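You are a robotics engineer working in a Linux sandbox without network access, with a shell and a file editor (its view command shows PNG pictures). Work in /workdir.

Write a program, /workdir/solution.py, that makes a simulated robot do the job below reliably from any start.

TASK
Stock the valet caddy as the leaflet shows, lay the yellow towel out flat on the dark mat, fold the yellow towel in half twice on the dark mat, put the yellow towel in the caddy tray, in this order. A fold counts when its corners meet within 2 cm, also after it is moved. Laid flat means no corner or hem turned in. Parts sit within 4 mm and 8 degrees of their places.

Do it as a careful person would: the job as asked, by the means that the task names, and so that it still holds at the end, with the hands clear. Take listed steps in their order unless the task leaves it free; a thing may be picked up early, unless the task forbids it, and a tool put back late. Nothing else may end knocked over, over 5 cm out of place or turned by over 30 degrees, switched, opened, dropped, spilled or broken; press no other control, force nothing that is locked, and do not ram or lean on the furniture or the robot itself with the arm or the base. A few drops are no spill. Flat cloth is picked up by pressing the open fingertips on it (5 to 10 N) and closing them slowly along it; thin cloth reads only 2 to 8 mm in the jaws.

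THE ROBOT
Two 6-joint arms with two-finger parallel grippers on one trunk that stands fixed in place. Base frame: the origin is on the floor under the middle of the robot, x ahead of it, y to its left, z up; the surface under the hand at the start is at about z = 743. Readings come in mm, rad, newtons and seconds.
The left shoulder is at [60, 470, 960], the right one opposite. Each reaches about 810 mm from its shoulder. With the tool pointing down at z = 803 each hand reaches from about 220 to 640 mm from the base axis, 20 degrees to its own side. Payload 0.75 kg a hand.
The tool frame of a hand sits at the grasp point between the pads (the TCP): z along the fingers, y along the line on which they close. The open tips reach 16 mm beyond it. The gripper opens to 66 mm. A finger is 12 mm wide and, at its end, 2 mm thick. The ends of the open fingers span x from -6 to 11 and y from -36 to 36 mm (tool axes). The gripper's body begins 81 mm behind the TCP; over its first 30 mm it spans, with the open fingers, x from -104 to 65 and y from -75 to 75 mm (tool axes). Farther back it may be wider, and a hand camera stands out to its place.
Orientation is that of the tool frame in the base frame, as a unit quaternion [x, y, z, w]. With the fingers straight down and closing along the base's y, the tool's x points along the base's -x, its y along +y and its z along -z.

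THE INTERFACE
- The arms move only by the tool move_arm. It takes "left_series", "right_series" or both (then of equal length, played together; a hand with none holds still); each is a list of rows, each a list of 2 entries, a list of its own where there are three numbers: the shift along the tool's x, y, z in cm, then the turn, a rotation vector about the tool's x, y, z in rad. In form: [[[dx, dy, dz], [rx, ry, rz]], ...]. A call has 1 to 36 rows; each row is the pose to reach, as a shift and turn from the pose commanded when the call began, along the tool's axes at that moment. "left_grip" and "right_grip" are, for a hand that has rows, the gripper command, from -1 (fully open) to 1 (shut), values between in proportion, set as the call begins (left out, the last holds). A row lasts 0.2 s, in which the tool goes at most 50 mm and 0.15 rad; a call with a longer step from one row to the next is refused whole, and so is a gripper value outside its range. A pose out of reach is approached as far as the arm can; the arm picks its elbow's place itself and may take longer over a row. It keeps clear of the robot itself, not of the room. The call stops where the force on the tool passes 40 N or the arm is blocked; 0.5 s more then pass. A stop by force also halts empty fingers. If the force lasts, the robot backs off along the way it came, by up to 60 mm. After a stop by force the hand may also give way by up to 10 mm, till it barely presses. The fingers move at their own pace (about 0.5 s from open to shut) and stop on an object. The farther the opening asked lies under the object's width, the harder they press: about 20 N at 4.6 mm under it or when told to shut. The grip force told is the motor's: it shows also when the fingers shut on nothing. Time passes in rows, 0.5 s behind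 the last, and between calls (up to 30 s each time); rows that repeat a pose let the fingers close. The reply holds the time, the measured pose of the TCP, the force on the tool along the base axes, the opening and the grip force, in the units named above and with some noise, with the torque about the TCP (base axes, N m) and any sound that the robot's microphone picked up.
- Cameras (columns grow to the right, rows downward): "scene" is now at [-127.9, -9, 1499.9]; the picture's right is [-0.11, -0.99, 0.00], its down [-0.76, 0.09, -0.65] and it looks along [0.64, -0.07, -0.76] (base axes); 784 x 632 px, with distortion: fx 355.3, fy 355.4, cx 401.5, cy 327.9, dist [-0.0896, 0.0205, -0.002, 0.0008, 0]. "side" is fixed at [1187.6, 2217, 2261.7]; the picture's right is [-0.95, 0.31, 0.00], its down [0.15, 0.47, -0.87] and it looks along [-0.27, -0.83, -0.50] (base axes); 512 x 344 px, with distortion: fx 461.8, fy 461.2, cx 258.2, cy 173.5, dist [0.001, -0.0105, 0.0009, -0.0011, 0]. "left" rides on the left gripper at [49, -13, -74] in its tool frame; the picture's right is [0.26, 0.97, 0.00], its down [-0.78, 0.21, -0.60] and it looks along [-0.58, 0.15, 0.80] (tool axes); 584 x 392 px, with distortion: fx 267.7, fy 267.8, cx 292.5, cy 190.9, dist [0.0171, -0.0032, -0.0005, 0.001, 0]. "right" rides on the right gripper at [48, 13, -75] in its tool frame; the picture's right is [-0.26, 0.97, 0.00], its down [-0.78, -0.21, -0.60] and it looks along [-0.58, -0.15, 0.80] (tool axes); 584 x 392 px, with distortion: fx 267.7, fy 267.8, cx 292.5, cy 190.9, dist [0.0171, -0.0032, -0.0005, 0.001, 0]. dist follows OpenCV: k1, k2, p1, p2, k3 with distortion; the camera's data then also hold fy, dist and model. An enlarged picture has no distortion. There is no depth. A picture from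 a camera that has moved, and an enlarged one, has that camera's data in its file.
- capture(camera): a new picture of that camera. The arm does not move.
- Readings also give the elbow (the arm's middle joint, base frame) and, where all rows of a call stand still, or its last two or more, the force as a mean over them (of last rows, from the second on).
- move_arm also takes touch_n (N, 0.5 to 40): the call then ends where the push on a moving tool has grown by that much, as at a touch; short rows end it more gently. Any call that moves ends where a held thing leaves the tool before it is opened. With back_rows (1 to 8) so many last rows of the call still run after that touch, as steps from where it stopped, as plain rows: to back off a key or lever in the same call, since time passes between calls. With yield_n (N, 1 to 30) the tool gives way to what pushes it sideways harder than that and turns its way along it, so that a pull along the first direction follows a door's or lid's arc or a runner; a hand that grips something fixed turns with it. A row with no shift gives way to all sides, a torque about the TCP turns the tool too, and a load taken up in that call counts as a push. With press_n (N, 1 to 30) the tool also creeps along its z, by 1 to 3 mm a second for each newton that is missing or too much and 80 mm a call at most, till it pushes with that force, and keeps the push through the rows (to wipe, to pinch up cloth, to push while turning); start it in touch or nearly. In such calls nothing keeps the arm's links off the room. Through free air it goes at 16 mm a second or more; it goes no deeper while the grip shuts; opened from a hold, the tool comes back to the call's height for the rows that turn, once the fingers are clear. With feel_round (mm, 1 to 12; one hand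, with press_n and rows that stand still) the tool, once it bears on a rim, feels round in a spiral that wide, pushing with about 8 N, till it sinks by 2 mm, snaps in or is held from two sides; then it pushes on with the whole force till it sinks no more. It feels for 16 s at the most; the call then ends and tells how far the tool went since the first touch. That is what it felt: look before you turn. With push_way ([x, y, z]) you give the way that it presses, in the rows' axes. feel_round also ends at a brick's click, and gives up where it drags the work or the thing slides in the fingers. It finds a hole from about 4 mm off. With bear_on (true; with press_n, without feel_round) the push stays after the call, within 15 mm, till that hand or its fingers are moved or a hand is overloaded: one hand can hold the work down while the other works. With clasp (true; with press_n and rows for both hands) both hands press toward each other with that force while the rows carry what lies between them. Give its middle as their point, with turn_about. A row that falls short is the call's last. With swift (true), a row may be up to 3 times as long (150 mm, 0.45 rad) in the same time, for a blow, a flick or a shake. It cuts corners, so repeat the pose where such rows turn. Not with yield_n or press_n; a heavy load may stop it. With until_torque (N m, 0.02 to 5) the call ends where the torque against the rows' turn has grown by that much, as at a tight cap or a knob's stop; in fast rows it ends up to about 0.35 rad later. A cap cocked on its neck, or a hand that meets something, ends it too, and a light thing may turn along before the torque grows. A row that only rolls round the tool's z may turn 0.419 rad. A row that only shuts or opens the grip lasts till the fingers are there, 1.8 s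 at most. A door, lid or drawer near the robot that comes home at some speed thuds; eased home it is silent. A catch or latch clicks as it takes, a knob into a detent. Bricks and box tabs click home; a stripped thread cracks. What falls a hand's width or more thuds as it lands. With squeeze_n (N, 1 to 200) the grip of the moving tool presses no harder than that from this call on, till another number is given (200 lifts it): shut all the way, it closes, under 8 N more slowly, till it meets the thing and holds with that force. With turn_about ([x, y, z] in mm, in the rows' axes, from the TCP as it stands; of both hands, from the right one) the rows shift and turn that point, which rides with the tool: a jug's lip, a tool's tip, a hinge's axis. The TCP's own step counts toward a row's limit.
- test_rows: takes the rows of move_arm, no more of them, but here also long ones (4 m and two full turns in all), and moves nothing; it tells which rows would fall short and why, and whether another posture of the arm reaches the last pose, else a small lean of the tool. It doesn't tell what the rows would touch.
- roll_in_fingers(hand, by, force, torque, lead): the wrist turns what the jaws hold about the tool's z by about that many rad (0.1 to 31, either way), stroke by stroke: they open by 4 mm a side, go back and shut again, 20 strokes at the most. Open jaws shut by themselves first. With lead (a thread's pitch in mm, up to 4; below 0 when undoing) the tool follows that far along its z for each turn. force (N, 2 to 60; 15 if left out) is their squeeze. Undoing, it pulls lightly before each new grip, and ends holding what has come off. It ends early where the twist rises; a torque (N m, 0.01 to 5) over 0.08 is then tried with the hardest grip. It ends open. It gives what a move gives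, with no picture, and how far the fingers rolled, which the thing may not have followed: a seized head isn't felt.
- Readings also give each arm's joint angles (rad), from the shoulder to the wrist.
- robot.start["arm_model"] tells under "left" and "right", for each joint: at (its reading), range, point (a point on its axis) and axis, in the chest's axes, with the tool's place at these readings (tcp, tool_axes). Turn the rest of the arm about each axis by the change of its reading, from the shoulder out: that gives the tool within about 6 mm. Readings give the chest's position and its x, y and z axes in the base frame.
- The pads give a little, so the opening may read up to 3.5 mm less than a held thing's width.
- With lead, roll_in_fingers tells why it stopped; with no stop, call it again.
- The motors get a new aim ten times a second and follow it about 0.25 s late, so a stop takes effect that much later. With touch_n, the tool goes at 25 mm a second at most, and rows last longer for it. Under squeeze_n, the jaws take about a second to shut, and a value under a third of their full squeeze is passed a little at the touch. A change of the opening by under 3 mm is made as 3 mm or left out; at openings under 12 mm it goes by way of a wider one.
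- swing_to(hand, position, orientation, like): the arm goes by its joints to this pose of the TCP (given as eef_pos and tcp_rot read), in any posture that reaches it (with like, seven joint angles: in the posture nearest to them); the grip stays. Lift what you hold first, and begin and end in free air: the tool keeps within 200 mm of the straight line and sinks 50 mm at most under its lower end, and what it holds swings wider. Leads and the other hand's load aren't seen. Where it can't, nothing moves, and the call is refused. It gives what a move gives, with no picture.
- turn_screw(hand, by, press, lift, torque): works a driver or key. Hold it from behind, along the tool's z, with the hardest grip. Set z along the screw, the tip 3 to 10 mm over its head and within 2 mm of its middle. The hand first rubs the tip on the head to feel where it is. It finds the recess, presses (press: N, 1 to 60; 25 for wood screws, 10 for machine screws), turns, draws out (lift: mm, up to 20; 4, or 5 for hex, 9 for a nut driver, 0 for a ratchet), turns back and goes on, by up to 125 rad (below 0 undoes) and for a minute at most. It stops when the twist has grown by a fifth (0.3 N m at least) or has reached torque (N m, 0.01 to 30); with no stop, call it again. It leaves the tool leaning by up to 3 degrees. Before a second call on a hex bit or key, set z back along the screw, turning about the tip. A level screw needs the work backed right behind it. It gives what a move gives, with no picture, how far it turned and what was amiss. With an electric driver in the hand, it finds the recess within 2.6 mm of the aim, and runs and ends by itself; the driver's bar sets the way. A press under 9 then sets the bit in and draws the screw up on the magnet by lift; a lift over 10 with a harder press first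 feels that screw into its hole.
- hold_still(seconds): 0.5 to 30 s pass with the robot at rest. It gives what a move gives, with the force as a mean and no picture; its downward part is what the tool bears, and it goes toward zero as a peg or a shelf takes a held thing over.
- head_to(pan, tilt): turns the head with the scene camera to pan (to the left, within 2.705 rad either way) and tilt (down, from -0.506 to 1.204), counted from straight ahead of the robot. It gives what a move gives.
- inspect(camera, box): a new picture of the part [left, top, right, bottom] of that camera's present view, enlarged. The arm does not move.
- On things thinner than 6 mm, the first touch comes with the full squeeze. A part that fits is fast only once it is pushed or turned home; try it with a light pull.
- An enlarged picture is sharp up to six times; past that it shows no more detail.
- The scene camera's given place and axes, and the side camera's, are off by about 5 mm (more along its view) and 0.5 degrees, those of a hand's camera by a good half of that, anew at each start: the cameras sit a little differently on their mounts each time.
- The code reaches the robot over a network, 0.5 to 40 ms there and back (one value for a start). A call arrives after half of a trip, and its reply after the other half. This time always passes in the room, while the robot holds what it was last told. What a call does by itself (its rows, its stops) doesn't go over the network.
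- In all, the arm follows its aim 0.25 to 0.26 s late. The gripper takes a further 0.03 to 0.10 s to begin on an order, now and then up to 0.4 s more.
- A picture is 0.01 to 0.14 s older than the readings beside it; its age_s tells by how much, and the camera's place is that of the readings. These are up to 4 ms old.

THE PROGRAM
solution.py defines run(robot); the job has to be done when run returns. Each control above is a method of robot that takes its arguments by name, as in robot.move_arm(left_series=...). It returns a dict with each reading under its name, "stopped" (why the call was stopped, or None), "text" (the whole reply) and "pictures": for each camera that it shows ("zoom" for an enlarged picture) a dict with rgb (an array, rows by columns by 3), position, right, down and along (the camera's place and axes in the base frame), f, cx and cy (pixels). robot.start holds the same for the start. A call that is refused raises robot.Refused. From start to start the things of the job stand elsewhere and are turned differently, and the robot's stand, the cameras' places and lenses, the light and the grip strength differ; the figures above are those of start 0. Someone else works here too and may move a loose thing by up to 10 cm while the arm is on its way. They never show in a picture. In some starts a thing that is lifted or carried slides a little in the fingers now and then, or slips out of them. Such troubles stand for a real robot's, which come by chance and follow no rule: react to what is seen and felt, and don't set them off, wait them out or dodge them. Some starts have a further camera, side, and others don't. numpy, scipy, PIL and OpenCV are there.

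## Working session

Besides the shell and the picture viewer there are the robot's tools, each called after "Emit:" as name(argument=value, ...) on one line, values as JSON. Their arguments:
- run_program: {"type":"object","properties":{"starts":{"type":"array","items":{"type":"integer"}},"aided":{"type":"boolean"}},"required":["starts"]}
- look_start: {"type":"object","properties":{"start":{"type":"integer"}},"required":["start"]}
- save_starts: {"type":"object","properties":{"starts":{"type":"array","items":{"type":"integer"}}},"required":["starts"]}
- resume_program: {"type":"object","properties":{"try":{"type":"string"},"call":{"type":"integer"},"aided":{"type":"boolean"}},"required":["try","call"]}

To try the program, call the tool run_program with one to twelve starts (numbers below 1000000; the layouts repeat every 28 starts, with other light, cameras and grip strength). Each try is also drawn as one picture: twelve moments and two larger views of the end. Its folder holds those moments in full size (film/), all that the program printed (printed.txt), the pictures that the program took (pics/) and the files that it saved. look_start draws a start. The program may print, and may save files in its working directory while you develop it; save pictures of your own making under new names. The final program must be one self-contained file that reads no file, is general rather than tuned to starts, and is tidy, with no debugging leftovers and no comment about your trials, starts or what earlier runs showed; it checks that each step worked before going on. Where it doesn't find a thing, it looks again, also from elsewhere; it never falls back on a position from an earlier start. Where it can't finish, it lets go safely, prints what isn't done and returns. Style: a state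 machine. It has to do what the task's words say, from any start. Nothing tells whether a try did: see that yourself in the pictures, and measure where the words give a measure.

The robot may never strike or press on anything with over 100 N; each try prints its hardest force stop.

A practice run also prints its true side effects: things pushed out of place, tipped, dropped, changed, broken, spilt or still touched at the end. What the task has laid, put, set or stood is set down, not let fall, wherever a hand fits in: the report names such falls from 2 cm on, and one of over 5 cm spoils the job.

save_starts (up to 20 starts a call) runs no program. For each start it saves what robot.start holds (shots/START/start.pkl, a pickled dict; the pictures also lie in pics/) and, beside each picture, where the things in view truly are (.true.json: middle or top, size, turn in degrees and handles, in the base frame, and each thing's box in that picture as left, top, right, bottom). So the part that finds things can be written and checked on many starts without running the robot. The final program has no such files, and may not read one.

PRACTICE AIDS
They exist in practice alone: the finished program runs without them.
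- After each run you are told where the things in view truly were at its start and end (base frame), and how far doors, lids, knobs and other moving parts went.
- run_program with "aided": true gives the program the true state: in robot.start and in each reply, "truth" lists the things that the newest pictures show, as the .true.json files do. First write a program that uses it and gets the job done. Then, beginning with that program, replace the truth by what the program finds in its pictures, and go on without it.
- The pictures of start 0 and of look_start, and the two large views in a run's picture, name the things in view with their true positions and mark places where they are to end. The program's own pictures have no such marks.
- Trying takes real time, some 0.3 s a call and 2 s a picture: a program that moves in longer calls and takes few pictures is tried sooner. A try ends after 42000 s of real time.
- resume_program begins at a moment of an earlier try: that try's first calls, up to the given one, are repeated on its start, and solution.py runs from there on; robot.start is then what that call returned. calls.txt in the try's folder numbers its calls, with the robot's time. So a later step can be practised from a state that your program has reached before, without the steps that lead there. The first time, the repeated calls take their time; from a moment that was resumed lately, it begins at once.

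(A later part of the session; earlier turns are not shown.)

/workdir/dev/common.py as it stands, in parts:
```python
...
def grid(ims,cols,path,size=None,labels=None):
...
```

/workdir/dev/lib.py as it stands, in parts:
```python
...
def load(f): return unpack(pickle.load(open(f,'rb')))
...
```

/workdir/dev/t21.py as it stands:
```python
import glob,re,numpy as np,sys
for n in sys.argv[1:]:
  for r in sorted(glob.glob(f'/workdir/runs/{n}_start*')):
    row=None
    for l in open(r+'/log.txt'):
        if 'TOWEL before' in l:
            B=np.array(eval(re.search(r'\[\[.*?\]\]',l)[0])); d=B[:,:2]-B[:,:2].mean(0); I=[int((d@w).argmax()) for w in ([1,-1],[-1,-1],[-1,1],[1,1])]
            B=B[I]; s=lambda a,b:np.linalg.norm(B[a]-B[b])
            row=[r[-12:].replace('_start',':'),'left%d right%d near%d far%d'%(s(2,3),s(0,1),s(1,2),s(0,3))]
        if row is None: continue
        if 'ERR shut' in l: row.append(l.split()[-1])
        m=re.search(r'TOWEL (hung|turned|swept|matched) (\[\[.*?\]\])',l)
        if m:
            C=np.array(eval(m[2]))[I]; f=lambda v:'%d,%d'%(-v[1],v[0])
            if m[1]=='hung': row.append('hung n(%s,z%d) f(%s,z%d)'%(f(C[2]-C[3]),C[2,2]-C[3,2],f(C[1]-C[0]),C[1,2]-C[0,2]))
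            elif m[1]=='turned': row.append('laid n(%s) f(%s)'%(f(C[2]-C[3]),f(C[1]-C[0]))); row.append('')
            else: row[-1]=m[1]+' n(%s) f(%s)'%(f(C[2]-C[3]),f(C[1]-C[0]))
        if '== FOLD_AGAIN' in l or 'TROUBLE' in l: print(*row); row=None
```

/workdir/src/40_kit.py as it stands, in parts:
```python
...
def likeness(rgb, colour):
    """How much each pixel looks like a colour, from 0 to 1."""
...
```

```bash
cd /workdir/dev; timeout 60 python3 sq.py 151 | cut -c1-900; timeout 60 python3 t3.py 151 | cut -c1-400
```

```text
544 D O 450:100 F1 MATCH_ONCE F2 SMOOTH CHECK_FOLDS ST MATCH_AGAIN C !in the tray MATCH_AGAIN !in the tray MATCH_AGAIN !in the tray MATCH_AGAIN !in the tray D D !it was laid D O D !by a corner D O 932:85 STRETCH 967:85 STRETCH 995:86 STRETCH 1027:84 STRETCH 1058:84 S !the towel's hem 1087:83 S 1124:86 4121r
545 !in its hole D O 535:100 F1 MATCH_ONCE F2 SMOOTH CHECK_FOLDS ST MATCH_AGAIN C DONE D D !hand fell short D !it was laid D !by a corner D O 966:99 F1 MATCH_ONCE F2 SMOOTH CHECK_FOLDS ST MATCH_AGAIN C !in the tray MATCH_AGAIN C DONE 4233r
546 D O 466:100 F1 MATCH_ONCE F2 SMOOTH CHECK_FOLDS ST MATCH_AGAIN C DONE D D O 781:98 F1 MATCH_ONCE F2 SMOOTH CHECK_FOLDS ST MATCH_AGAIN C DONE D D !it was laid D O 1149:79 4119r
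547 !where it was !where it was !where it was !where it was !where it was !where it was !where it was !where it was !to be seen !where it was !where it was !where it was 1138r
548 D O 488:98 F1 MATCH_ONCE F2 SMOOTH CHECK_FOLDS ST MATCH_AGAIN C DONE D D !by a corner D O 838:77 D O 926:97 F1 MATCH_ONCE !to be seen MATCH_ONCE !to be seen MATCH_ONCE !to be seen D !by a corner D !catch the towel D O 1234:93 STRETCH 1269:97 4599r
549 D O 474:92 STRETCH 505:93 STRETCH 538:93 S 579:88 STRETCH 613:91 STRETCH 643:89 STROKE 671:89 STRETCH 703:88 STRETCH 734:86 STRETCH 762:89 S 799:96 T 841:99 F1 MATCH_ONCE F2 SMOOTH CHECK_FOLDS !do not meet D !it was laid D O 1109:97 STROKE 1133:97 F1 MATCH_ONCE F2 SMOOTH CHECK_FOLDS ST MATCH_AGAIN !in the tray MATCH_AGAIN !in the tray MATCH_AGAIN !in the tray 4227r
550 D O 459:98 F1 MATCH_ONCE F2 SMOOTH CHECK_FOLDS !do not meet D !it was laid D !it was laid D O D !it was laid D O 856:90 STROKE 883:90 STRETCH 912:91 STRETCH 947:94 STRETCH 979:92 STRETCH 1011:93 STRETCH 1042:93 S !hands would meet 1053:93 S !hands would meet 1064:93 S !hands would meet 1075:93 D O 1167:88 STROKE 1195:87 STRETCH 1228:87 STRETCH 1260:85 STRETCH 1296:85 STRETCH 1330:87 4705r
551 D O 452:97 F1 MATCH_ONCE F2 SMOOTH CHECK_FOLDS ST MATCH_AGAIN C DONE D D O 780:77 STROKE 800:79 D O 885:97 STRETCH 911:98 F1 MATCH_ONCE F2 SMOOTH CHECK_FOLDS ST MATCH_AGAIN C !in the tray MATCH_AGAIN C !in the tray MATCH_AGAIN C !in the tray 4146r
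552 !to be seen !to be seen !to be seen !to be seen !to be seen !to be seen 398r
553 D O 453:100 F1 MATCH_ONCE F2 SMOOTH CHECK_FOLDS !do not meet D !it was laid D O 702:98 F1 MATCH_ONCE F2 SMOOTH CHECK_FOLDS !do not meet D !it was laid D !catch the towel D !it was laid D O 991:95 STROKE 1017:95 STROKE 1040:94 STRETCH 1072:96 STRETCH 1105:97 F1 MATCH_ONCE F2 SMOOTH CHECK_FOLDS !do not meet 4393r
554 D O 465:95 STRETCH 494:95 S 529:91 STRETCH 558:93 T 597:90 STRETCH !hands would meet 614:90 STRETCH 647:90 STRETCH 681:90 S 718:91 T 755:75 D ![257. -13. 895.] D O 897:86 STROKE 920:86 STRETCH 949:88 STROKE 973:88 STRETCH 1005:89 STRETCH 1036:89 STRETCH 1071:91 S 1111:94 T 1153:90 STROKE 1175:90 STROKE 1198:89 STROKE 1221:88 STRETCH 1250:96 F1 MATCH_ONCE F2 SMOOTH CHECK_FOLDS !do not meet 4515r
555 D O 455:99 F1 MATCH_ONCE F2 SMOOTH CHECK_FOLDS ST MATCH_AGAIN C DONE D D !it was laid D O 810:80 D O 898:98 F1 MATCH_ONCE F2 SMOOTH CHECK_FOLDS ST MATCH_AGAIN C DONE D 4110r
151_start544 r2.6 l0.0 l1.8 z3,4=21,10 far(-2,3) >(-2,2) rough 16/18 F2 1,3 -1,-1 -1,-4 z10 tray 16/16 tray
151_start545 r2.9 l1.8 z3,4=32,8 far(-5,11) >(3,3) rough 23/27 F2 2,16 1,13 3,1 z11 tray 18/21 tidied 20/23 DONE
151_start545 r2.3 l2.3 z3,4=35,13 far(-9,8) >(-6,2) rough 25/34 F2 -2,8 -5,11 -2,-1 z22 tray 21/26 tidied 17/25 tray
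151_start546 r2.8 l2.0 z3,4=21,9 far(0,4) >(6,-1) rough 24/30 F2 11,2 9,6 10,-9 z13 tray 20/26 tidied 16/22 DONE
151_start546 r1.8 r10.0 r1.8 l1.8 z3,4=30,18 far(-5,6) >(-5,2) rough 166/166 F2 -5,6 -110,-126 0,-1 z8 tray 158/159 tidied 164/164 DONE
151_start548 r2.6 l11.6 z3,4=21,18 far(-8,11) >(-1,2) rough 19/22 F2 1,3 -5,-1 -11,0 z14 tray 24/26 tidied 21/24 DONE
151_start549 r3.3 l3.0 z3,4=12,1 far(-1,11) >(1,4) rough 45/51 F2 1,10 9,7 0,11 z23 meet
151_start549 r2.6 l1.9 z3,4=30,19 far(-3,10) >(2,5) rough 23/24 F2 9,9 4,17 13,-6 z4 tray
151_start550 r2.2 r2.2 l1.4 z3,4=7,1 far(3,-3) >(30,-32) rough 217/218 F2 36,-32 14,-21 -147,-150 z19 meet
151_start551 r8.7 r2.8 l2.2 z3,4=39,20 far(1,2) >(1,1) rough 17/24 F2 1,8 4,7 3,4 z13 tray 14/17 tidied 12/12 DONE
151_start551 r2.5 l1.4 z3,4=8,3 far(16,1) >(27,-6) rough 36/37 F2 31,-4 25,-2 30,-24 z10 tray 69/69 tidied 68/68 tray
151_start553 r2.7 l1.9 z3,4=19,9 far(-9,10) >(15,-4) rough 34/34 F2 18,-3 18,-7 15,-28 z8 meet
151_start553 r2.5 l3.6 z3,4=6,3 far(-4,9) >(-2,2) rough 152/152 F2 2,9 3,22 -76,-118 z13 meet
151_start553 r2.9 l2.7 z3,4=27,8 far(-1,21) >(1,5) rough 29/32 F2 4,7 -2,6 -11,-10 z19 meet
151_start554 r1.9 r1.6 l9.6 z3,4=4,1 far(0,1) >(3,-8) rough 205/205 F2 5,-3 14,-9 -130,-159 z11 meet
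151_start555 r3.6 l3.1 z3,4=16,17 far(-3,1) >(-3,1) rough 14/19 F2 1,3 1,9 0,6 z13 tray 15/18 tidied 5/14 DONE
151_start555 r2.5 l3.8 z3,4=31,30 far(2,-5) >(0,-4) rough 4/12 F2 -2,5 1,6 -1,5 z12 tray 15/18 tidied 8/13 DONE
```

```bash
cd /workdir; sed -n 95,185p src/70_cloth.py; grep -n "def is_stacked" -B22 -A22 src/60_towel.py; awk '/== MATCH_AGAIN/{f=1} f{print; n++} n>22{exit}' runs/151_start544/log.txt | cut -c1-260
```

```text
    whether it was caught."""
    press_down(rig, arm, place, PINCH_OPENING)
    if slide.any():
        rig.press({arm: slide + TRAIL * unit(slide)}, PRESS, rows=10)
    close_on(rig, arm)
    return has_cloth(arm)


def pinch_together(rig, places, opening):
    """Pinches the cloth up with both hands at once."""
    hover(rig, places, opening)
    for arm, place in places.items():
        press_down(rig, arm, place, opening)
    rig.press(dict.fromkeys(places, STILL), PRESS + 2, rows=4)
    trace('ERR landed', *[a.place.tip - p.tip for a, p in places.items()])  # dev
    rig.press(dict.fromkeys(places, STILL), PRESS + 2, rows=9, opening=0.0, squeeze_n=20)
    trace('ERR shut', *[a.place.tip - p.tip for a, p in places.items()], [a.width for a in places])  # dev
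    if not all(map(has_cloth, places)):
        rig.press(dict.fromkeys(places, STILL), PRESS, rows=5, opening=opening)
        lift_off(rig, places)
        raise Trouble("the fingers did not catch the towel")


def scoop_place(arm, held, inward, level, layers, yaw, tilt=0.0, grasp=HEM_GRASP, more_dip=0.0):
    """The place at which one fingertip stands on some layers of cloth and the other beside them."""
    middle = held - (grasp + SCOOP_OPENING - HEM_GRASP) / 2 * inward
    return pinch_place(arm, middle, inward, level + layers * LAYER / 2, yaw, tilt, held - middle, DIPS[layers] + more_dip)


def scoop(rig, arm, place, inward, grasp=HEM_GRASP):
    """Holds the cloth down with one fingertip while the other sweeps its edge up against it;
    returns the point that was held down."""
    press_down(rig, arm, place, grasp + SCOOP_OPENING - HEM_GRASP)
    way = unit(arm.place.axes[:2, 1] * (arm.place.axes[:2, 1] @ inward))
    held = arm.place.tip[:2] + arm.width / 2 * way
    more = 4.0
    if grasp == STACK_GRASP:    # by steps, lest the fingertip on top should shift the layers
        rig.press({arm: more * way}, PRESS, rows=3)
        for opening in np.arange(arm.width - 10, 14, -10):
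            rig.press({arm: (5 + more) * way}, PRESS, rows=3, opening=opening)
            more = np.clip(0.7 * ((held - arm.place.tip[:2]) @ way - arm.width / 2), -3, 3)
    close_on(rig, arm, (arm.width / 2 + more) * way)
    if END_GRASP <= grasp < STACK_GRASP: keep('end', rig.look(arm))  # dev
    trace('  scooped', held, arm.place.tip[:2] - held, arm.width)  # dev
    return held


def lift_off(rig, arms):
    rig.move({arm: arm.within_reach(arm.place.shifted(60 * UP)) for arm in arms}, speed=70)


def drag_place(arm, point, yaw, stroke=STILL, spare=6.0):
    """The most upright place, with a yaw near the one given, at which the fingertips press on a
    point and can make a stroke with some reach to spare; None if there is none."""
    leans = sorted(plan_grid([-0.6, -0.6], [0.65, 0.65], 0.1).reshape(-1, 2), key=length)
    farther = at(spare * heading(arm.azimuth(point)), 0.0)
    for lean, askew in itertools.product(leans, (0.0, 0.25, -0.25)):
        place = standing_on(Place(point, yaw + askew, lean), point)
        if all(arm.reaches(end, end.shifted(farther)) and clearance(end, DRAG_OPENING, arm.obstacles) > 14
               for end in (place, place.shifted(at(stroke, 0.0)))):
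            return place
    return None


class Drag:
    """Fingertips that press on the top layer of cloth and draw it along."""

    def __init__(self, rig, arm, place, opening=DRAG_OPENING):
        press_down(rig, arm, place, opening)
        self.rig, self.arm, self.command = rig, arm, arm.place.tip[:2]

    def __enter__(self):
        return self

    def __exit__(self, *_):
        """Takes the strain off first, so that the hand does not jump as it leaves the cloth."""
        self._steer(self.spot + 0.3 * (self.command - self.spot))
        lift_off(self.rig, [self.arm])

    @property
    def spot(self):
        return self.arm.place.tip[:2]

    def _steer(self, command):
        shift, self.command = command - self.command, command
        self.rig.press({self.arm: shift}, PRESS, rows=4 + int(length(shift) / 12))

    def to(self, goal, tries=2):
        if clearance(self.arm.place.shifted(at(goal - self.spot, 0.0)), self.arm.width, self.arm.obstacles) < 1:
            raise Trouble(f"the {self.arm.name} hand has no room")
        way = unit(goal - self.spot)
185-            ways = np.array([way for _, way in lines])
186-            point = crossing(*lines)
187-            blunt = length(point - border[peak])
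188-            if blunt > 25:
189-                point = border[peak]
190-            sector = point + np.linspace(0, 45, 23)[:, None, None] * unit(np.linspace(*ways, 15))
191-            crease = np.percentile(self.value(creases, sector), 95)
192-            unseen = self.value(grown(~self.seen, 6), sector).max()
193-            parts = [abs(ways[0] @ ways[1]) / 0.25, max(blunt - 2.5, 0) / 3, crease / 0.012, 9 * unseen]
194-            found.append(Corner(point, ways, float(length(parts))))
195-            found[-1].parts = parts  # dev
196-        return sorted(found, key=lambda corner: corner.flaw)
197-
198-    def seams(self):
199-        """The area of the thin dark lines well within it, as the edges of layers make that lie askew."""
200-        offsets, darkness = plan_grid([-12, -12], [12.5, 12.5], 1.0), []
201-        for way in heading(np.arange(12) * math.pi / 12):
202-            line, band = (np.exp(-length(offsets @ np.c_[way / 5, across(way) / width]) ** 2 / 2) for width in (1.0, 2.2))
203-            darkness.append(cv2.filter2D(self.shade, -1, band / band.sum() - line / line.sum()))
204-        lines = np.max(darkness, 0)[shrunk(self.mask, 15)]
205-        return int((lines > max(0.013, 5 * np.median(lines))).sum())
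206-
207:    def is_stacked(self, number, most_seams):
208-        """Whether it is a quarter of the towel, whose layers meet at one of its corners."""
209-        if self.measures(HALF, 99, 99, 99): trace('STACK', self.raggedness((number,), 45), self.seams())  # dev
210-        return self.measures(HALF, 40, 25, 30) and self.raggedness((number,), 45) < 10.5 and self.seams() < most_seams
211-
212-    def is_flat(self, ease=0.0):
213-        """Whether the whole towel shows, with no corner or hem turned in; ripples may take up an ease."""
214-        return self.measures(WHOLE, 18 + ease, 10, 12.5 + ease / 2) and self.area > SIDE * (SIDE + 2 - ease)
215-
216-
217-def towel_red(view):
218-    """The red of the towel where it is well lit."""
219-    reds = view.rgb[..., 0][likeness(view.rgb, "yellow") > 0.5]
220-    return float(np.percentile(reds, 70)) if len(reds) > 50 else 200.0
221-
222-
223-def glance(rig, arm, target):
224-    """The towel's outline near a point, as one hand sees it from two sides."""
225-    views = []
226-    places = arm.viewpoints(at(target, CLOTH_Z), 330, HOVER_Z + 20)
227-    for place in [place for place in places if hands_apart(place, rig.other(arm).place) > 40][:2]:
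228-        rig.travel(arm, place, height=HOVER_Z + 40, opening=FULL_OPENING, pause=2)
229-        views.append(rig.look(arm))
[631 980s 1685r] == MATCH_AGAIN
[631 980s 1685r] SAVED job
[637 986s 1692r] measures [356.6,-518.3] -0.70 [-3.7,-14.3,-3.5,-8.7] rag 9.75 area 0.25
[638 986s 1693r] TOWEL tray [[259.0,-517.0,754.0],[253.0,-530.0,745.0],[252.0,-526.0,746.0],[259.0,-515.0,749.0]] open 0.25 top 774.00 {}
[638 986s 1693r] TRAY [-5.3,-5.7] [17.0,14.0,5.0,4.0,17.0,13.0]
[641 996s 1700r]   down [-0.8,0.3,19.7] [1.1,7.1]
[642 998s 1701r]   down [-0.8,-0.3,10.3] [0.7,5.2]
[643 999s 1703r]   down [0.22,0.87,2.0] [0.11,3.58]
[644 1000s 1711r]   pressed [310.5,-518.7,747.8] [-3.8,0.0,15.2]
[645 1002s 1721r]   pressed [310.1,-518.6,747.9] [-1.3,-0.2,10.6]
[647 1002s 1723r] SWEEP [0.0,0.0] reach [44.4,41.6] edge [0.0,0.0] L1(46,36,z2) L2(43,40,z3) L3(31,40,z7) L4(34,37,z8)
[649 1005s 1740r]   drag [-0.49,2.75] lead [0.52,-0.32] [-4.6,1.0,9.3]
[651 1005s 1741r] SWEEP [6.8,-9.2] reach [37.8,48.9] edge [0.15,-1.85] L1(39,45,z2) L2(38,46,z3) L3(27,46,z7) L4(33,37,z7)
[653 1008s 1760r]   drag [-1.34,0.03] lead [-10.9,2.3] [11.8,-1.2,10.7]
[655 1008s 1762r] SWEEP [10.9,-0.4] reach [33.9,40.9] edge [0.36,-1.02] L1(35,36,z2) L2(33,39,z6) L3(25,43,z10) L4(32,35,z8)
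[657 1011s 1780r]   drag [-2.03,1.95] lead [-11.0,0.2] [10.9,1.8,11.4]
[659 1011s 1782r] SWEEP [16.1,-1.5] reach [32.1,42.2] edge [3.74,-0.82] L1(30,37,z2) L2(28,40,z3) L3(22,44,z9) L4(29,37,z8)
[660 1012s 1791r]   drag [-0.74,-2.19] lead [-3.44,3.5] [-0.7,-5.4,10.8]
[661 1012s 1792r] SWEEP end [12.7,2.2] [12.3,-1.2] L1(33,34,z2) L2(32,36,z5) L3(24,42,z9) L4(33,34,z9)
[663 1015s 1809r] == CHECK_TRAY
[663 1015s 1809r] SAVED job
[667 1020s 1826r] measures [377.6,-647.0] -0.17 [76.6,120.7,36.3,41.6] rag 106.94 area 0.47
[667 1020s 1826r] TROUBLE the towel does not lie folded in the tray
```

```bash
cd /workdir/dev; cat t7.py; sed -i 's/TIDY/MATCH_AGAIN/' t7.py; timeout 60 python3 t7.py 151 | cut -c1-300; timeout 60 python3 t21.py 151 | cut -c1-300
```

```text
"""t7.py RUN.. : tray sweeps: u,v,z of layers 2..4 from layer 1"""
import sys,glob,re,pickle,math,numpy as np
for n in sys.argv[1:]:
  for r in sorted(glob.glob(f'/workdir/runs/{n}*')):
    on=False
    for l in open(r+'/log.txt'):
        g=lambda:np.array(eval(re.search(r'\[\[.*?\]\]',l)[0]))
        if 'TOWEL before' in l:
            B=g(); d=B[:,:2]-B[:,:2].mean(0); I=[int((d@w).argmax()) for w in ([1,-1],[-1,-1],[-1,1],[1,1])]
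        if '] LAID' in l: q=int(l.split('LAID')[1].split()[0])
        if '] == ' in l: on='CHECK_TRAY' in l or 'TIDY' in l
        if not on: continue
        m=re.search(r'TOWEL (\w+)',l)
        if m and m[1]!='patting':
            y=pickle.load(open(r+'/job.pkl','rb'))['caddy'][1]+q*math.pi/2; R=np.array([[math.cos(y),math.sin(y)],[-math.sin(y),math.cos(y)]]); C=g()[I]; P=(C[:,:2]-C[0,:2])@R.T; D=C[:,None]-C[None]
            print(r[-12:] if m[1]=='tray' else ' '*12,m[1].ljust(24),' '.join(('%d,%d,%d'%(*p.round(),c[2]-745)).ljust(11) for p,c in zip(P[1:],C[1:])),'%d/%d'%(np.linalg.norm(D[...,:2],axis=-1).max().round(),np.linalg.norm(D,axis=-1).max().round()))
            if m[1]=='tidied': on=False
        if 'SWEEP' in l:
            L=np.array([[int(x) for x in t] for t in re.findall(r'L\d\((-?\d+),(-?\d+),z(-?\d+)',l)])
            if len(L)==4: print(' '*12,('end ' if 'end' in l else '    ')+' '.join('%d,%d'%tuple(np.round(eval(x))[::-1]) for x in re.findall(r'(\[-?[\d.]+,-?[\d.]+\])',l)[0:3:2]).ljust(20),' '.join(('%d,%d,%d'%(*(p-L[0])[1::-1],p[2]-2)).ljust(11) for p in L[1:]),'L1',L[0][1::-1])
151_start544 tray                     3,-3,1      5,-15,4     3,-14,9     16/17
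                 0,0 0,0              4,-3,1      4,-15,5     1,-12,6     L1 [36 46]
                 -9,7 -2,0            1,-1,1      1,-12,5     -8,-6,5     L1 [45 39]
                 0,11 -1,0            3,-2,4      7,-10,8     -1,-3,6     L1 [36 35]
                 -2,16 -1,4           3,-2,1      7,-8,7      0,-1,6      L1 [37 30]
             end 2,13                 2,-1,3      8,-9,7      0,0,7       L1 [34 33]
151_start545 tray                     -3,7,0      -6,3,10     0,-11,10    19/21
                 0,0 0,0              -2,9,0      -5,3,10     -3,-11,12   L1 [47 39]
                 -8,4 -2,1            -4,9,0      -12,7,10    -12,-6,12   L1 [55 35]
                 2,6 -1,2             -2,10,0     -10,8,11    -5,-7,16    L1 [45 34]
                 2,10 0,5             -2,12,0     -10,12,11   -5,-4,16    L1 [45 30]
             end 3,2                  -2,8,0      -9,8,10     -4,-13,17   L1 [44 38]
             tidied                   -2,9,0      -7,9,8      3,-9,13     21/23
151_start545 tray                     8,-4,2      3,0,8       10,-19,19   22/27
                 0,0 0,0              8,-3,2      2,-1,10     8,-20,21    L1 [38 43]
                 -9,6 -1,0            7,-4,2      0,0,8       -2,-14,21   L1 [48 38]
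                 -1,12 0,5            10,-2,2     6,7,7       5,-8,23     L1 [39 31]
             end -1,10                10,-3,3     5,6,10      3,-8,22     L1 [39 34]
             tidied                   9,-3,0      7,5,5       8,-12,22    17/25
151_start545 tray                     9,-3,0      7,5,5       8,-12,22    17/25
                 0,0 0,0              8,-3,2      6,5,8       3,-11,22    L1 [40 36]
                 5,6 4,4              11,0,1      10,10,7     10,-4,22    L1 [35 29]
             end 2,2                  11,-1,1     10,9,7      9,-8,21     L1 [37 33]
             tidied                   10,-2,0     11,8,5      11,-8,19    16/24
151_start546 tray                     12,-3,0     4,-3,14     1,-20,16    21/26
                 0,0 0,0              12,-3,1     3,-5,16     -2,-22,16   L1 [32 50]
                 -10,5 0,1            11,-3,0     -3,-5,17    -13,-20,17  L1 [42 46]
                 3,8 1,4              14,-2,1     10,0,16     0,-19,18    L1 [29 42]
             end 7,7                  14,-3,2     10,-1,16    3,-18,18    L1 [25 44]
             tidied                   14,-3,0     11,2,12     8,-14,16    16/23
151_start546 tray                     1,-1,9      -85,-134,22 5,-6,6      159/159
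                 0,0 0,0              1,-2,10     -105,-119,22 5,-6,8      L1 [41 47]
                 -10,5 -5,1           -6,4,10     -106,-118,22 -8,3,10     L1 [51 40]
                 -3,10 -5,4           0,5,11      -104,-119,20 -1,4,12     L1 [44 38]
             end 1,8                  2,4,9       -103,-120,20 5,1,11      L1 [40 40]
             tidied                   1,5,8       -85,-135,20 4,3,9       164/165
151_start548 tray                     17,-6,0     12,-7,5     16,-18,10   24/26
                 0,0 0,0              18,-3,0     12,-5,6     17,-16,13   L1 [16 48]
                 -6,5 0,0             17,-4,0     12,-5,4     12,-12,11   L1 [22 43]
                 2,10 4,0             21,-1,0     17,-1,7     19,-7,15    L1 [14 38]
                 3,16 5,6             21,0,0      19,3,5      20,-1,16    L1 [12 32]
             end 3,10                 21,0,0      19,2,4      20,-5,13    L1 [13 38]
             tidied                   21,-3,0     20,-1,2     20,-9,12    22/25
151_start551 tray                     2,4,2       6,3,8       13,-5,10    15/17
                 0,0 0,0              2,4,1       5,3,11      11,-6,15    L1 [30 48]
                 -6,5 -5,0            1,4,1       6,4,9       6,0,13      L1 [36 43]
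                 -12,11 -10,5         -4,8,1      -1,9,9      0,6,12      L1 [42 38]
                 -19,8 -12,4          -8,9,1      -8,8,11     -9,5,14     L1 [49 40]
             end -12,9                -7,10,0     -3,10,10    -3,7,14     L1 [41 39]
             tidied                   -7,10,1     -2,10,8     0,6,11      12/13
151_start551 tray                     47,-23,1    39,-20,11   45,-53,9    70/70
                 0,0 0,0              50,-19,2    40,-18,15   52,-48,9    L1 [-14  66]
                 -8,11 -1,6           50,-17,1    38,-14,15   44,-35,9    L1 [-6 54]
             end 4,10                 51,-19,2    39,-15,18   54,-36,13   L1 [-18  55]
             tidied                   48,-24,0    40,-18,14   50,-47,12   69/69
151_start551 tray                     48,-24,0    40,-18,14   50,-47,12   69/69
                 0,0 0,0              51,-20,1    40,-14,16   52,-40,14   L1 [-15  67]
                 6,10 3,-4            52,-19,0    44,-11,15   56,-30,19   L1 [-22  57]
                 13,16 5,0            52,-19,0    48,-9,15    57,-28,25   L1 [-29  51]
             end 12,16                52,-19,0    48,-8,15    56,-28,24   L1 [-27  51]
             tidied                   49,-26,0    48,-14,13   55,-38,24   66/68
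151_start551 tray                     49,-26,0    48,-14,13   55,-38,24   66/68
                 0,0 0,0              53,-18,0    49,-6,13    60,-30,24   L1 [-16  54]
                 4,9 1,7              49,-17,0    40,-8,23    58,-26,29   L1 [-16  49]
                 8,6 0,7              50,-17,0    41,-8,24    58,-28,31   L1 [-21  52]
                 15,6 -1,8            49,-16,0    43,-11,28   59,-32,36   L1 [-27  52]
                 18,6 -3,8            50,-17,0    44,-10,29   59,-32,38   L1 [-31  51]
             end 20,5                 50,-15,0    44,-10,30   60,-32,39   L1 [-33  51]
             tidied                   47,-24,0    44,-20,31   54,-49,41   73/80
151_start555 tray                     7,-4,1      6,-4,6      11,-10,10   15/18
                 0,0 0,0              9,-3,1      7,-4,7      9,-10,17    L1 [18 51]
                 -8,6 -6,0            7,-1,0      2,0,7       -2,-7,21    L1 [26 45]
                 -15,11 -13,2         5,-1,1      -2,2,7      -9,-2,22    L1 [33 40]
                 -23,16 -13,6         3,2,1       -9,7,6      -16,3,21    L1 [41 35]
             end -10,13               3,3,1       -2,5,6      -6,0,23     L1 [28 38]
             tidied                   2,3,1       4,4,5       4,2,14      5/15
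151_start555 tray                     10,-7,6     12,-6,9     13,-7,11    15/19
                 0,0 0,0              10,-6,8     11,-6,12    11,-7,13    L1 [19 47]
                 -9,6 -7,2            4,-3,7      4,-2,11     3,0,12      L1 [28 41]
                 -18,11 -10,7         1,0,4       -4,4,11     -5,5,12     L1 [36 36]
             end -7,8                 1,0,7       3,3,12      1,4,13      L1 [26 39]
             tidied                   5,-1,5      8,1,9       8,1,11      8/14
151:544 left317 right317 near318 far317 [2.20,2.00] hung n(3,-6,z12) f(13,6,z2) laid n(3,1) f(6,2) swept n(3,4) f(-2,3)
151:545 left316 right315 near318 far310 [2.10,2.10] hung n(6,-10,z9) f(20,13,z4) laid n(9,1) f(6,8) swept n(6,4) f(-5,11)
151:545 left311 right315 near318 far312 [2.10,2.10] hung n(14,-8,z10) f(9,13,z0) laid n(24,-5) f(5,5) swept n(19,2) f(-16,11)
151:546 left314 right312 near317 far315 [2.00,2.00] hung n(11,-14,z15) f(18,1,z-3) laid n(0,-4) f(15,2) swept n(3,-1) f(0,4)
151:546 left312 right315 near310 far314 [2.00,2.00] hung n(10,14,z-4) f(11,16,z3) laid n(28,18) f(11,8) swept n(9,20) f(-5,7)
151:548 left314 right315 near317 far312 [2.00,2.00] hung n(11,12,z6) f(10,1,z0) laid n(0,-3) f(5,8) swept n(8,2) f(-8,11)
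151:548 left314 right312 near312 far310 [9.00,2.00] hung n(14,-5,z-5) f(27,-43,z0) laid n(18,-1) f(-1,-18) swept n(18,-1) f(4,-14)
151:549 left313 right309 near312 far311 [2.20,2.20] hung n(4,8,z-31) f(52,0,z-3) laid n(64,-9) f(6,14) swept n(30,-14) f(-1,11)
151:549 left315 right309 near314 far286 [1.90,1.90] hung n(-12,-18,z12) f(17,16,z-1) laid n(-5,-19) f(8,10) swept n(-1,-10) f(-3,9)
151:550 left313 right306 near315 far313 [2.00,2.00] hung n(5,-2,z11) f(22,10,z6) laid n(-1,-1) f(9,-3) swept n(3,1) f(3,-3)
151:551 left315 right308 near318 far314 [2.00,2.20] hung n(5,-12,z13) f(8,1,z-1) laid n(2,1) f(13,1) swept n(1,1) f(1,2)
151:551 left313 right288 near311 far306 [2.00,2.20] hung n(12,-1,z6) f(-3,-2,z-28) laid n(3,-15) f(41,-4) swept n(-6,-17) f(16,1)
151:553 left314 right308 near318 far317 [2.10,2.10] hung n(6,13,z10) f(18,11,z6) laid n(5,2) f(3,8) swept n(2,3) f(-9,10)
151:553 left318 right308 near314 far312 [2.30,2.10] hung n(-4,26,z-2) f(44,1,z-3) laid n(40,10) f(8,9) swept n(42,9) f(-6,11)
151:553 left306 right312 near317 far308 [2.10,8.40] hung n(27,-4,z13) f(35,-12,z10) laid n(1,-8) f(-11,16) swept n(2,-4) f(-1,21)
151:554 left309 right295 near302 far305 [9.60,6.50] hung n(35,-29,z-8) f(30,8,z7) laid n(42,-36) f(9,5) swept n(12,-32) f(0,1)
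151:555 left314 right316 near318 far310 [2.10,1.90] hung n(13,-11,z10) f(11,2,z-2) laid n(0,-4) f(11,-3) swept n(6,1) f(-3,1)
151:555 left314 right310 near310 far306 [2.10,1.90] hung n(7,-1,z4) f(40,0,z0) laid n(2,2) f(17,-3) swept n(7,6) f(2,-5)
```

```bash
cd /workdir; sed -n 1,100p src/60_towel.py; sed -n 217,261p src/60_towel.py; grep -n "measures\|TROUBLE\|gains" runs/151_start544/log.txt | sed -n 1,30p | cut -c1-200; ls runs/151_start544/dbg | awk -F_ '{printf "%s ", $0}' | tr ' ' '\n' | grep -n -i "outl\|scan" | head -20
```

```text
# ---------------------------------------------------------------- seeing the towel

SIDE = 314.0
FRINGE = 3.0        # the towel's outline shows this far beyond its hems
WHOLE, HALF = SIDE + 2 * FRINGE, SIDE / 2 + 2 * FRINGE
CLOTH_Z = MAT_Z + 1.5
FAR_LEFT, NEAR_LEFT, NEAR_RIGHT, FAR_RIGHT = range(4)
NEAR_HEM, FAR_HEM = (NEAR_LEFT, NEAR_RIGHT), (FAR_LEFT, FAR_RIGHT)
LEFT_HEM, RIGHT_HEM = (FAR_LEFT, NEAR_LEFT), (NEAR_RIGHT, FAR_RIGHT)


@dataclass
class Corner:
    """A point of the towel's outline, the ways of its two edges, and how little it looks like
    a single square corner lying flat."""
    point: np.ndarray
    ways: np.ndarray
    flaw: float

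    @property
    def inward(self):
        return unit(self.ways.sum(0))


def fit_line(points):
    """A point on the line through some points, and its way from the first to the last."""
    middle = points.mean(0)
    way = np.linalg.svd(points - middle, full_matrices=False)[2][0]
    return middle, way * np.sign(way @ (points[-1] - points[0]))


def crossing(first, second):
    (a, u), (b, v) = first, second
    return a + u * ((b - a) @ across(v)) / (u @ across(v) + 1e-9)


class Outline:
    """The towel from above, pieced together from views, on a grid of 1 mm around a point."""

    def __init__(self, views, around, reach=420):
        self.views = views
        self.low = np.round(around[:2]) - reach
        grid = at(plan_grid(self.low, self.low + 2 * reach, 1.0), CLOTH_Z)
        total, weights = np.zeros(grid.shape[:2] + (2,)), np.zeros(grid.shape[:2])
        for view in views:
            rays = grid - view.origin
            steep = -unit(rays)[..., 2]
            weight = view.sees(grid) * (steep > 0.6) * (400 * steep / length(rays)) ** 6
            layers = np.dstack([likeness(view.rgb, "yellow"), view.rgb[..., 0] / towel_red(view)])
            total += weight[..., None] * view.sample(layers, grid)
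            weights += weight
        yellow, self.shade = np.moveaxis(total / (weights[..., None] + 1e-9), -1, 0)
        self.seen = weights > 0
        labels, count = ndimage.label(grown(shrunk(blurred(yellow, 1.0) > 0.5, 2), 4))
        sizes = np.bincount(labels.ravel(), minlength=2)[1:]
        self.mask = ndimage.binary_fill_holes((labels == sizes.argmax() + 1) & (blurred(yellow, 1.0) > 0.5))
        self.area = float(self.mask.sum())
        self.border = np.zeros((0, 2))
        if self.area > 10 * reach:
            contours = cv2.findContours(self.mask.astype(np.uint8), cv2.RETR_EXTERNAL, cv2.CHAIN_APPROX_NONE)[0]
            points = ndimage.gaussian_filter1d(max(contours, key=len)[:, 0, ::-1].astype(float), 1.5, axis=0, mode="wrap")
            run = np.r_[0, np.cumsum(length(np.diff(points, axis=0)))]
            self.border = self.low + np.stack([np.interp(np.arange(run[-1]), run, c) for c in points.T], -1)

    def value(self, image, points):
        return pick(image, (np.asarray(points)[..., :2] - self.low)[..., ::-1])

    @property
    def middle(self):
        return self.low + np.argwhere(self.mask).mean(0)

    def box(self):
        """The least rectangle around the outline: its frame, turned least, and its size."""
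        middle, size, degrees = cv2.minAreaRect(self.border.astype(np.float32))
        quarters = round(degrees / 90)
        return Frame(np.array(middle), math.radians(degrees - 90 * quarters)), np.roll(size, quarters)

    def quad(self):
        """Where the lines of its four edges meet: far left, near left, near right, far right."""
        frame, size = self.box()
        local, lines = frame.local(self.border) / (size / 2), []
        for axis, sign in ((0, 1), (1, 1), (0, -1), (1, -1)):
            edge = (sign * local[:, axis] > 0.6) & (np.abs(local[:, 1 - axis]) < 0.6)
            if edge.sum() < 20:
                raise Trouble("the towel has no four edges")
            lines.append(fit_line(self.border[edge][np.argsort(local[edge, 1 - axis])]))
        return np.array([crossing(lines[i], lines[(i + 1) % 4]) for i in range(4)])

    def sides(self):
        """The lengths of its left, near, right and far edge."""
        corners = self.quad()
        return length(np.roll(corners, -1, 0) - corners)

    def raggedness(self, numbers=(0, 1, 2, 3), within=math.inf):
        """How far the outline and the lines of its four edges part at the most, within some
        distance of some of its corners."""
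        corners = self.quad()
        ideal = np.linspace(corners, np.roll(corners, 1, 0), 160).reshape(-1, 2)
        gaps = length(ideal[:, None] - self.border)
        near = length(np.vstack([ideal, self.border])[:, None] - corners[list(numbers)]).min(1) < within
def towel_red(view):
    """The red of the towel where it is well lit."""
    reds = view.rgb[..., 0][likeness(view.rgb, "yellow") > 0.5]
    return float(np.percentile(reds, 70)) if len(reds) > 50 else 200.0


def glance(rig, arm, target):
    """The towel's outline near a point, as one hand sees it from two sides."""
    views = []
    places = arm.viewpoints(at(target, CLOTH_Z), 330, HOVER_Z + 20)
    for place in [place for place in places if hands_apart(place, rig.other(arm).place) > 40][:2]:
        rig.travel(arm, place, height=HOVER_Z + 40, opening=FULL_OPENING, pause=2)
        views.append(rig.look(arm))
    keep('scan', views, around=target)  # dev
    outline = Outline(views, target)
    if len(outline.border) == 0:
        raise Trouble("the towel is not where it was laid")
    return outline


def scan(rig, arms, around, distance=430.0):
    """Looks down on the towel near a point till its whole outline has been seen."""
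    views, target, used = [], np.array(around[:2], float), Counter()
    for _ in range(6):
        arm = min(arms, key=lambda arm: length(target - arm.shoulder[:2]))
        places = arm.viewpoints(at(target, CLOTH_Z), distance, HOVER_Z + 40)
        if not places:
            break
        if rig.other(arm) in arms:
            rig.rest(rig.other(arm))
        key = tuple(np.round(target / 80))
        rig.travel(arm, places[used[key] % len(places)], height=HOVER_Z + 40, opening=FULL_OPENING, pause=2)
        used[key] += 1
        views.append(rig.look(arm))
        outline = Outline(views, around)
        gaps = outline.cut_off()
        if len(gaps) == 0:
            keep('scan', views, around=around)  # dev
            return outline
        farthest = gaps[length(gaps - outline.middle).argmax()]
        target = gaps[length(gaps - farthest) < 120].mean(0)
    keep('scan', views, around=around)  # dev
    raise Trouble("the towel is not to be seen whole")


3:[36 62s 70r] gains left [1.05,1.01,1.0]
4:[36 62s 70r] gains right [1.07,1.04,1.0]
342:[450 704s 1020r] measures [434.8,-26.3] -0.01 [0.3,1.05,-2.47,-4.64] rag 3.85 area 1.04
343:[450 704s 1020r] measures [434.8,-26.3] -0.01 [0.3,1.05,-2.47,-4.64] rag 3.85 area 1.04
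366:[481 766s 1131r] measures [434.8,-103.6] 0.02 [-0.6,0.6,2.8,-8.8] rag 6.12 area 0.52
392:[534 832s 1263r] measures [435.3,-99.0] 0.03 [-1.2,0.4,2.1,-6.0] rag 6.01 area 0.52
426:[578 899s 1434r] measures [383.5,-109.7] -0.02 [-0.7,0.0,0.9,-5.2] rag 4.22 area 0.27
447:[598 930s 1500r] measures [385.0,-110.5] -0.03 [-3.45,1.4,1.73,-2.37] rag 6.74 area 0.27
449:[598 930s 1500r] measures [385.0,-110.5] -0.03 [-3.45,1.4,1.73,-2.37] rag 6.74 area 0.27
469:[637 986s 1692r] measures [356.6,-518.3] -0.70 [-3.7,-14.3,-3.5,-8.7] rag 9.75 area 0.25
488:[667 1020s 1826r] measures [377.6,-647.0] -0.17 [76.6,120.7,36.3,41.6] rag 106.94 area 0.47
489:[667 1020s 1826r] TROUBLE the towel does not lie folded in the tray
492:[671 1023s 1839r] measures [373.6,-650.3] -0.18 [62.8,124.0,52.1,37.4] rag 107.74 area 0.48
493:[671 1023s 1839r] TROUBLE the towel does not lie folded in the tray
496:[675 1027s 1854r] measures [374.1,-649.0] -0.20 [57.9,111.0,48.8,41.7] rag 60.09 area 0.47
497:[675 1027s 1854r] TROUBLE the towel does not lie folded in the tray
500:[679 1031s 1869r] measures [375.1,-641.9] -0.21 [57.2,94.4,41.1,35.1] rag 54.20 area 0.45
501:[679 1031s 1869r] TROUBLE the towel does not lie folded in the tray
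505:[684 1036s 1887r] measures [471.8,-516.6] -0.08 [-124.1,-51.3,187.5,-141.9] rag 201.35 area 0.31
517:[704 1108s 2090r] measures [420.9,32.0] 0.14 [-150.2,-179.5,30.5,-148.9] rag 24.31 area 0.33
529:[722 1159s 2246r] TROUBLE the towel is not where it was laid
533:[728 1169s 2261r] measures [311.7,220.7] 0.24 [-173.2,-39.0,-167.4,-69.7] rag 54.31 area 0.30
596:[815 1334s 2829r] measures [338.0,-42.4] -0.08 [-203.8,-4.6,-217.9,-32.0] rag 18.99 area 0.33
610:[833 1378s 2933r] TROUBLE the towel is not held by a corner
614:[841 1389s 2946r] measures [310.4,186.4] -0.06 [-170.1,-53.6,-186.3,10.7] rag 41.75 area 0.37
677:[932 1570s 3487r] measures [457.5,-35.1] -0.03 [-49.5,7.0,-33.6,-19.3] rag 13.26 area 0.89
678:[932 1570s 3487r] measures [457.5,-35.1] -0.03 [-49.5,7.0,-33.6,-19.3] rag 13.26 area 0.89
700:[967 1645s 3595r] measures [430.8,-21.0] 0.05 [-43.6,-1.9,-31.6,-21.7] rag 9.26 area 0.89
701:[967 1645s 3595r] measures [430.8,-21.0] 0.05 [-43.6,-1.9,-31.6,-21.7] rag 9.26 area 0.89
721:[995 1697s 3671r] measures [431.4,-18.7] 0.05 [-43.5,-1.4,-31.3,-16.2] rag 6.56 area 0.90
63:063_scan.pkl
64:064_scan.pkl
65:065_scan.pkl
66:066_scan.pkl
67:067_scan.pkl
74:074_scan.pkl
79:079_scan.pkl
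80:080_scan.pkl
87:087_scan.pkl
92:092_scan.pkl
93:093_scan.pkl
94:094_scan.pkl
95:095_scan.pkl
96:096_scan.pkl
97:097_scan.pkl
98:098_scan.pkl
99:099_scan.pkl
100:100_scan.pkl
101:101_scan.pkl
102:102_scan.pkl
```

```bash
cd /workdir/dev; cat > v8.py <<'E'
from lib import *
r='/workdir/runs/151_start544'
ims=[]
for n in (87,92):
    k=load(f'{r}/dbg/{n:03d}_scan.pkl')
    for v in k['obj'][:2]:
        ims+= [v.rgb, np.dstack([(likeness(v.rgb,'yellow')*255).astype(np.uint8)]*3)]
grid(ims,4,'/workdir/view/a.png')
E
python3 v8.py; sed -n 185,330p ../src/70_cloth.py; grep -n "not to be seen" -B6 ../runs/151_start548/log.txt | cut -c1-220 | head -30
```

```text
        way = unit(goal - self.spot)
        self._steer(goal + max(0.7 * TRAIL, 0.9 * (self.command - self.spot) @ way) * way)
        for _ in range(tries - 1):
            if length(goal - self.spot) > 2.5:
                self._steer(self.command + goal - self.spot)
        trace('  drag', goal - self.spot, 'lead', self.command - self.spot, self.arm.force)  # dev

    def edges(self, ways):
        """How far the towel reaches from the fingertips along some ways."""
        view = self.rig.look(self.arm)
        keep('pressing', view, tip=self.spot, outwards=ways)  # dev
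        points = Outline([view], self.spot, 140).edge_points() - self.spot
        offsets = [(points @ way, np.abs(points @ across(way))) for way in ways]
        edges = [out[(aside < 18) & (out > aside.clip(5))] for out, aside in offsets]
        if min(map(len, edges)) < 5:
            raise Trouble("the towel's edges are not to be seen")
        return np.array([np.median(edge) for edge in edges])


def over_corner(arm, corner, outwards, level):
    """The place at which to press near a corner with the camera above it."""
    inward, azimuth = -unit(outwards.sum(0)), arm.azimuth(corner)
    roll = np.clip(wrap(bearing(inward) - 0.26 * arm.side - azimuth), -2.6, 2.6)
    return drag_place(arm, at(corner + 60 * inward, level), azimuth + roll, spare=32.0)


def match_edges(rig, arm, corner, outwards, level, ways, senses, beyond):
    """Draws the top layer at a corner along some ways till its edges lie on those under it. Only the
    outermost edge shows, so the layer is drawn in till the outline stays, which tells where the others
    end, and out till the outline comes along, which tells where it ends itself. A sense of 1 or -1 says
    that it need only go out or in. The cloth lags the fingertips, so they end a step beyond the match."""
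    for _ in range(4):
        spots, reaches = np.zeros((2, 0, len(ways)))
        with Drag(rig, arm, over_corner(arm, corner, outwards, level)) as drag:
            start = drag.spot
            for least in [33] + 7 * [24]:
                spots, reaches = np.vstack([spots, ways @ (drag.spot - start)]), np.vstack([reaches, drag.edges(ways)])
                trace('SWEEP', spots[-1], 'reach', reaches[-1], 'edge', (spots + reaches)[-1] - reaches[0], sweep_truth(ways))  # dev
                top_seen = (np.ptp(spots + reaches, axis=0) > 3) | (senses < 0)
                under_seen = (reaches.max(0) - reaches[0] > 3.5) | (senses > 0)
                matched = (spots + reaches).min(0) - reaches.min(0)
                if top_seen.all() and under_seen.all():
                    drag.to(start + matched @ ways + beyond, tries=3)
                    trace('SWEEP end', ways @ (drag.spot - start), matched, sweep_truth(ways))  # dev
                    return
                if spots.min() < -36:
                    raise Trouble("a corner of the towel is turned in")
                if reaches.min() < least:       # the fingertips begin anew further in
                    break
                probes = [spots.min(0) - 7, spots.max(0) + 5]
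                drag.to(start + np.select([~under_seen, ~top_seen], probes, matched + ways @ beyond) @ ways)
        corner = corner + ((spots + reaches)[-1] - 44).clip(None, 0) @ ways
    raise Trouble("the towel's corners lie too far apart")


def stroke_out(rig, arm, corner, outward, level):
    """Strokes a corner flat: one fingertip holds the cloth down while the other slides out over it."""
    stroke = (FULL_OPENING / 2 + TRAIL) * outward
    place = pinch_place(arm, corner - FULL_OPENING * outward, outward, level, arm.azimuth(corner), stroke=stroke, dip=0.04)
    press_down(rig, arm, place, 0.0)
    trace('smoothing', place.lean)  # dev
    for opening in np.linspace(0, FULL_OPENING, 6)[1:]:
        rig.press({arm: stroke / 5}, PRESS, rows=3, opening=opening)
        trace('  smooth', arm.place.tip - at(corner, 0.0), arm.width, arm.force)  # dev
    lift_off(rig, [arm])


def pull_place(arm, point, stroke):
    return drag_place(arm, point, arm.azimuth(point), stroke) or drag_place(arm, point, arm.azimuth(point) / 2, stroke)


def pull_apart(rig, drags):
    """Presses both hands' fingertips on the cloth at their places and slides each in turn by its stroke."""
    hover(rig, {arm: place for arm, (place, _) in drags.items()}, 0.0)
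    with Drag(rig, rig.left, drags[rig.left][0], 0.0) as left, Drag(rig, rig.right, drags[rig.right][0], 0.0) as right:
        for drag in (left, right):
            stroke = drags[drag.arm][1]
            if stroke.any():
                drag.to(drag.spot + stroke)


def lead(rig, tracks, yaws=None, tilts=None, leans=None, speed=130.0, pause=1):
    """Takes the fingertips that hold the towel through points, turning the hands evenly to
    their last yaws, tilts and leans, and leaning them further only where their reach asks it."""
    tracks = {arm: np.vstack([arm.place.tip, points]) for arm, points in tracks.items()}
    legs = np.max([length(np.diff(points, axis=0)) for points in tracks.values()], 0) + 1e-3
    marks = np.r_[0, np.cumsum(legs)]
    stops = np.concatenate([np.linspace(a, b, math.ceil((b - a) / (0.2 * speed)) + 1)[1:]
                            for a, b in zip(marks, marks[1:])])
    paths = {arm: [] for arm in tracks}
    for arm, points in tracks.items():
        start, tilt, lean = arm.place, (tilts or {}).get(arm, 0.0), (leans or {}).get(arm, STILL)
        turn, extra = (yaws or {}).get(arm, start.yaw) - start.yaw, start.lean - tilt * heading(start.yaw)
        for share in stops / marks[-1]:
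            tip = np.array([np.interp(share * marks[-1], marks, column) for column in points.T])
            yaw = start.yaw + share * turn
            place = Place(tip, yaw, tilt * heading(yaw) + (1 - share) * extra + share * lean).with_tip(tip)
            paths[arm].append(arm.within_reach(place).with_tip(tip))
        if min(clearance(place, arm.width, arm.obstacles) for place in paths[arm]) < -3:
            raise Trouble(f"the {arm.name} hand has no room")
    rig.go(paths, speed=1.5 * speed, pause=pause)
    if any(arm.width < 0.5 for arm in tracks):
        raise Trouble("the towel slipped out of the fingers")


def unpinch(rig, outwards):
    """Lands the pinches, which hang low over the bench, backward so that their flaps trail
    outward; then opens the fingers, of which the outer ones press and draw the pinched loops flat."""
    paths = {}
    for arm, way in outwards.items():
        here = arm.place
        spot, closing = here.tip[:2] - 12 * way, across(heading(here.yaw))
        place = pinch_place(arm, spot, closing, CLOTH_Z + 6, here.yaw, stroke=40 * way, dip=-0.05 * way @ closing)
        paths[arm] = place if place and abs(place.yaw - here.yaw) < 1 else here.with_tip(at(spot, CLOTH_Z + 6))
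    rig.go(paths, speed=50, pause=1)
    for arm in outwards:
        land(rig, arm)
    for opening, slide in ((0.0, 18), (16.0, 9), (32.0, 9), (PINCH_OPENING + 6, 9)):
        rig.press({arm: slide * way for arm, way in outwards.items()}, PRESS, rows=4, opening=opening)
        trace('  unpinch', *[arm.place.tip for arm in outwards])  # dev
    lift_off(rig, outwards)


def let_lie(rig, outwards, opening=SCOOP_OPENING):
    """Opens the hands and draws each up and outward off the towel."""
    rig.stay(list(outwards), 3, opening=opening)
    rig.go({arm: arm.within_reach(arm.place.shifted(at(20 * way, 45.0))) for arm, way in outwards.items()}, speed=60)


def unroll(rig, ends, way):
    """Lets go of a hem that is laid last, and brushes its curl out along the way."""
    stroke = at((HEM_GRASP + 9) * way, 0.0)
    places = {arm: arm.within_reach(arm.place.with_tip(end + stroke)) for arm, end in ends.items()}
    for share in (0.0, 0.0, 0.3, 0.65, 1.0):
        if share == 0.3:
            rig.stay(list(ends), 3, opening=18.0)
        rig.go({arm: places[arm].with_tip(end + share * stroke) for arm, end in ends.items()}, speed=35, pause=1)
    lift_off(rig, ends)


def span(rig):
    return float(length(rig.left.place.tip - rig.right.place.tip))


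def between_hands(rig):
    return (rig.left.place.tip[:2] + rig.right.place.tip[:2]) / 2
707-[989 1666s 3440r] TOWEL swept [[305.0,-125.0,744.0],[306.0,-107.0,744.0],[602.0,-141.0,749.0],[588.0,-145.0,747.0]] open 0.46 top 778.00 {}
708-[992 1673s 3449r]   down [0.8,0.1,19.9] [-0.35,-3.34]
709-[993 1675s 3453r]   down [-1.2,-0.7,10.5] [-0.03,-3.67]
710-[994 1676s 3457r]   down [-0.19,-1.01,1.96] [-1.57,-4.82]
711-[995 1678s 3463r]   pressed [334.3,-69.4,746.1] [-2.9,-4.0,8.9]
712-[996 1679s 3468r]   pressed [334.3,-69.4,746.1] [-2.7,-4.1,9.4]
713:[999 1682s 3476r] TROUBLE the towel's edges are not to be seen
--
735-[1035 1733s 3558r]   down [-0.9,0.1,10.9] [-1.56,-1.59]
736-[1036 1734s 3561r]   down [-0.93,-0.77,2.35] [-1.96,-4.5]
737-[1037 1736s 3567r]   pressed [327.1,-69.1,746.2] [-5.1,-6.4,11.3]
738-[1038 1737s 3574r]   pressed [327.0,-69.4,746.2] [-3.5,-5.9,9.6]
739-[1040 1737s 3576r] SWEEP [0.0] reach [72.5] edge [0.0] L3(49,z1) L4(37,z1)
740-[1042 1740s 3587r]   drag [-2.99,-2.66] lead [-6.6,0.8] [4.8,2.7,11.2]
741:[1045 1743s 3596r] TROUBLE the towel's edges are not to be seen
--
766-[1087 1803s 3704r]   down [0.2,0.9,10.2] [5.7,-2.8]
767-[1088 1804s 3708r]   down [0.44,0.12,2.76] [6.0,-3.0]
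768-[1089 1806s 3714r]   pressed [320.8,-39.4,746.8] [-6.3,-9.0,11.8]
769-[1090 1808s 3721r]   pressed [320.6,-39.7,746.8] [-2.3,-3.4,9.1]
770-[1092 1808s 3722r] SWEEP [0.0] reach [42.0] edge [0.0] L3(65,z1) L4(69,z1)
771-[1094 1811s 3732r]   drag [-3.46,-1.67] lead [-6.9,3.0] [6.0,5.1,12.3]
772:[1097 1814s 3740r] TROUBLE the towel's edges are not to be seen
```

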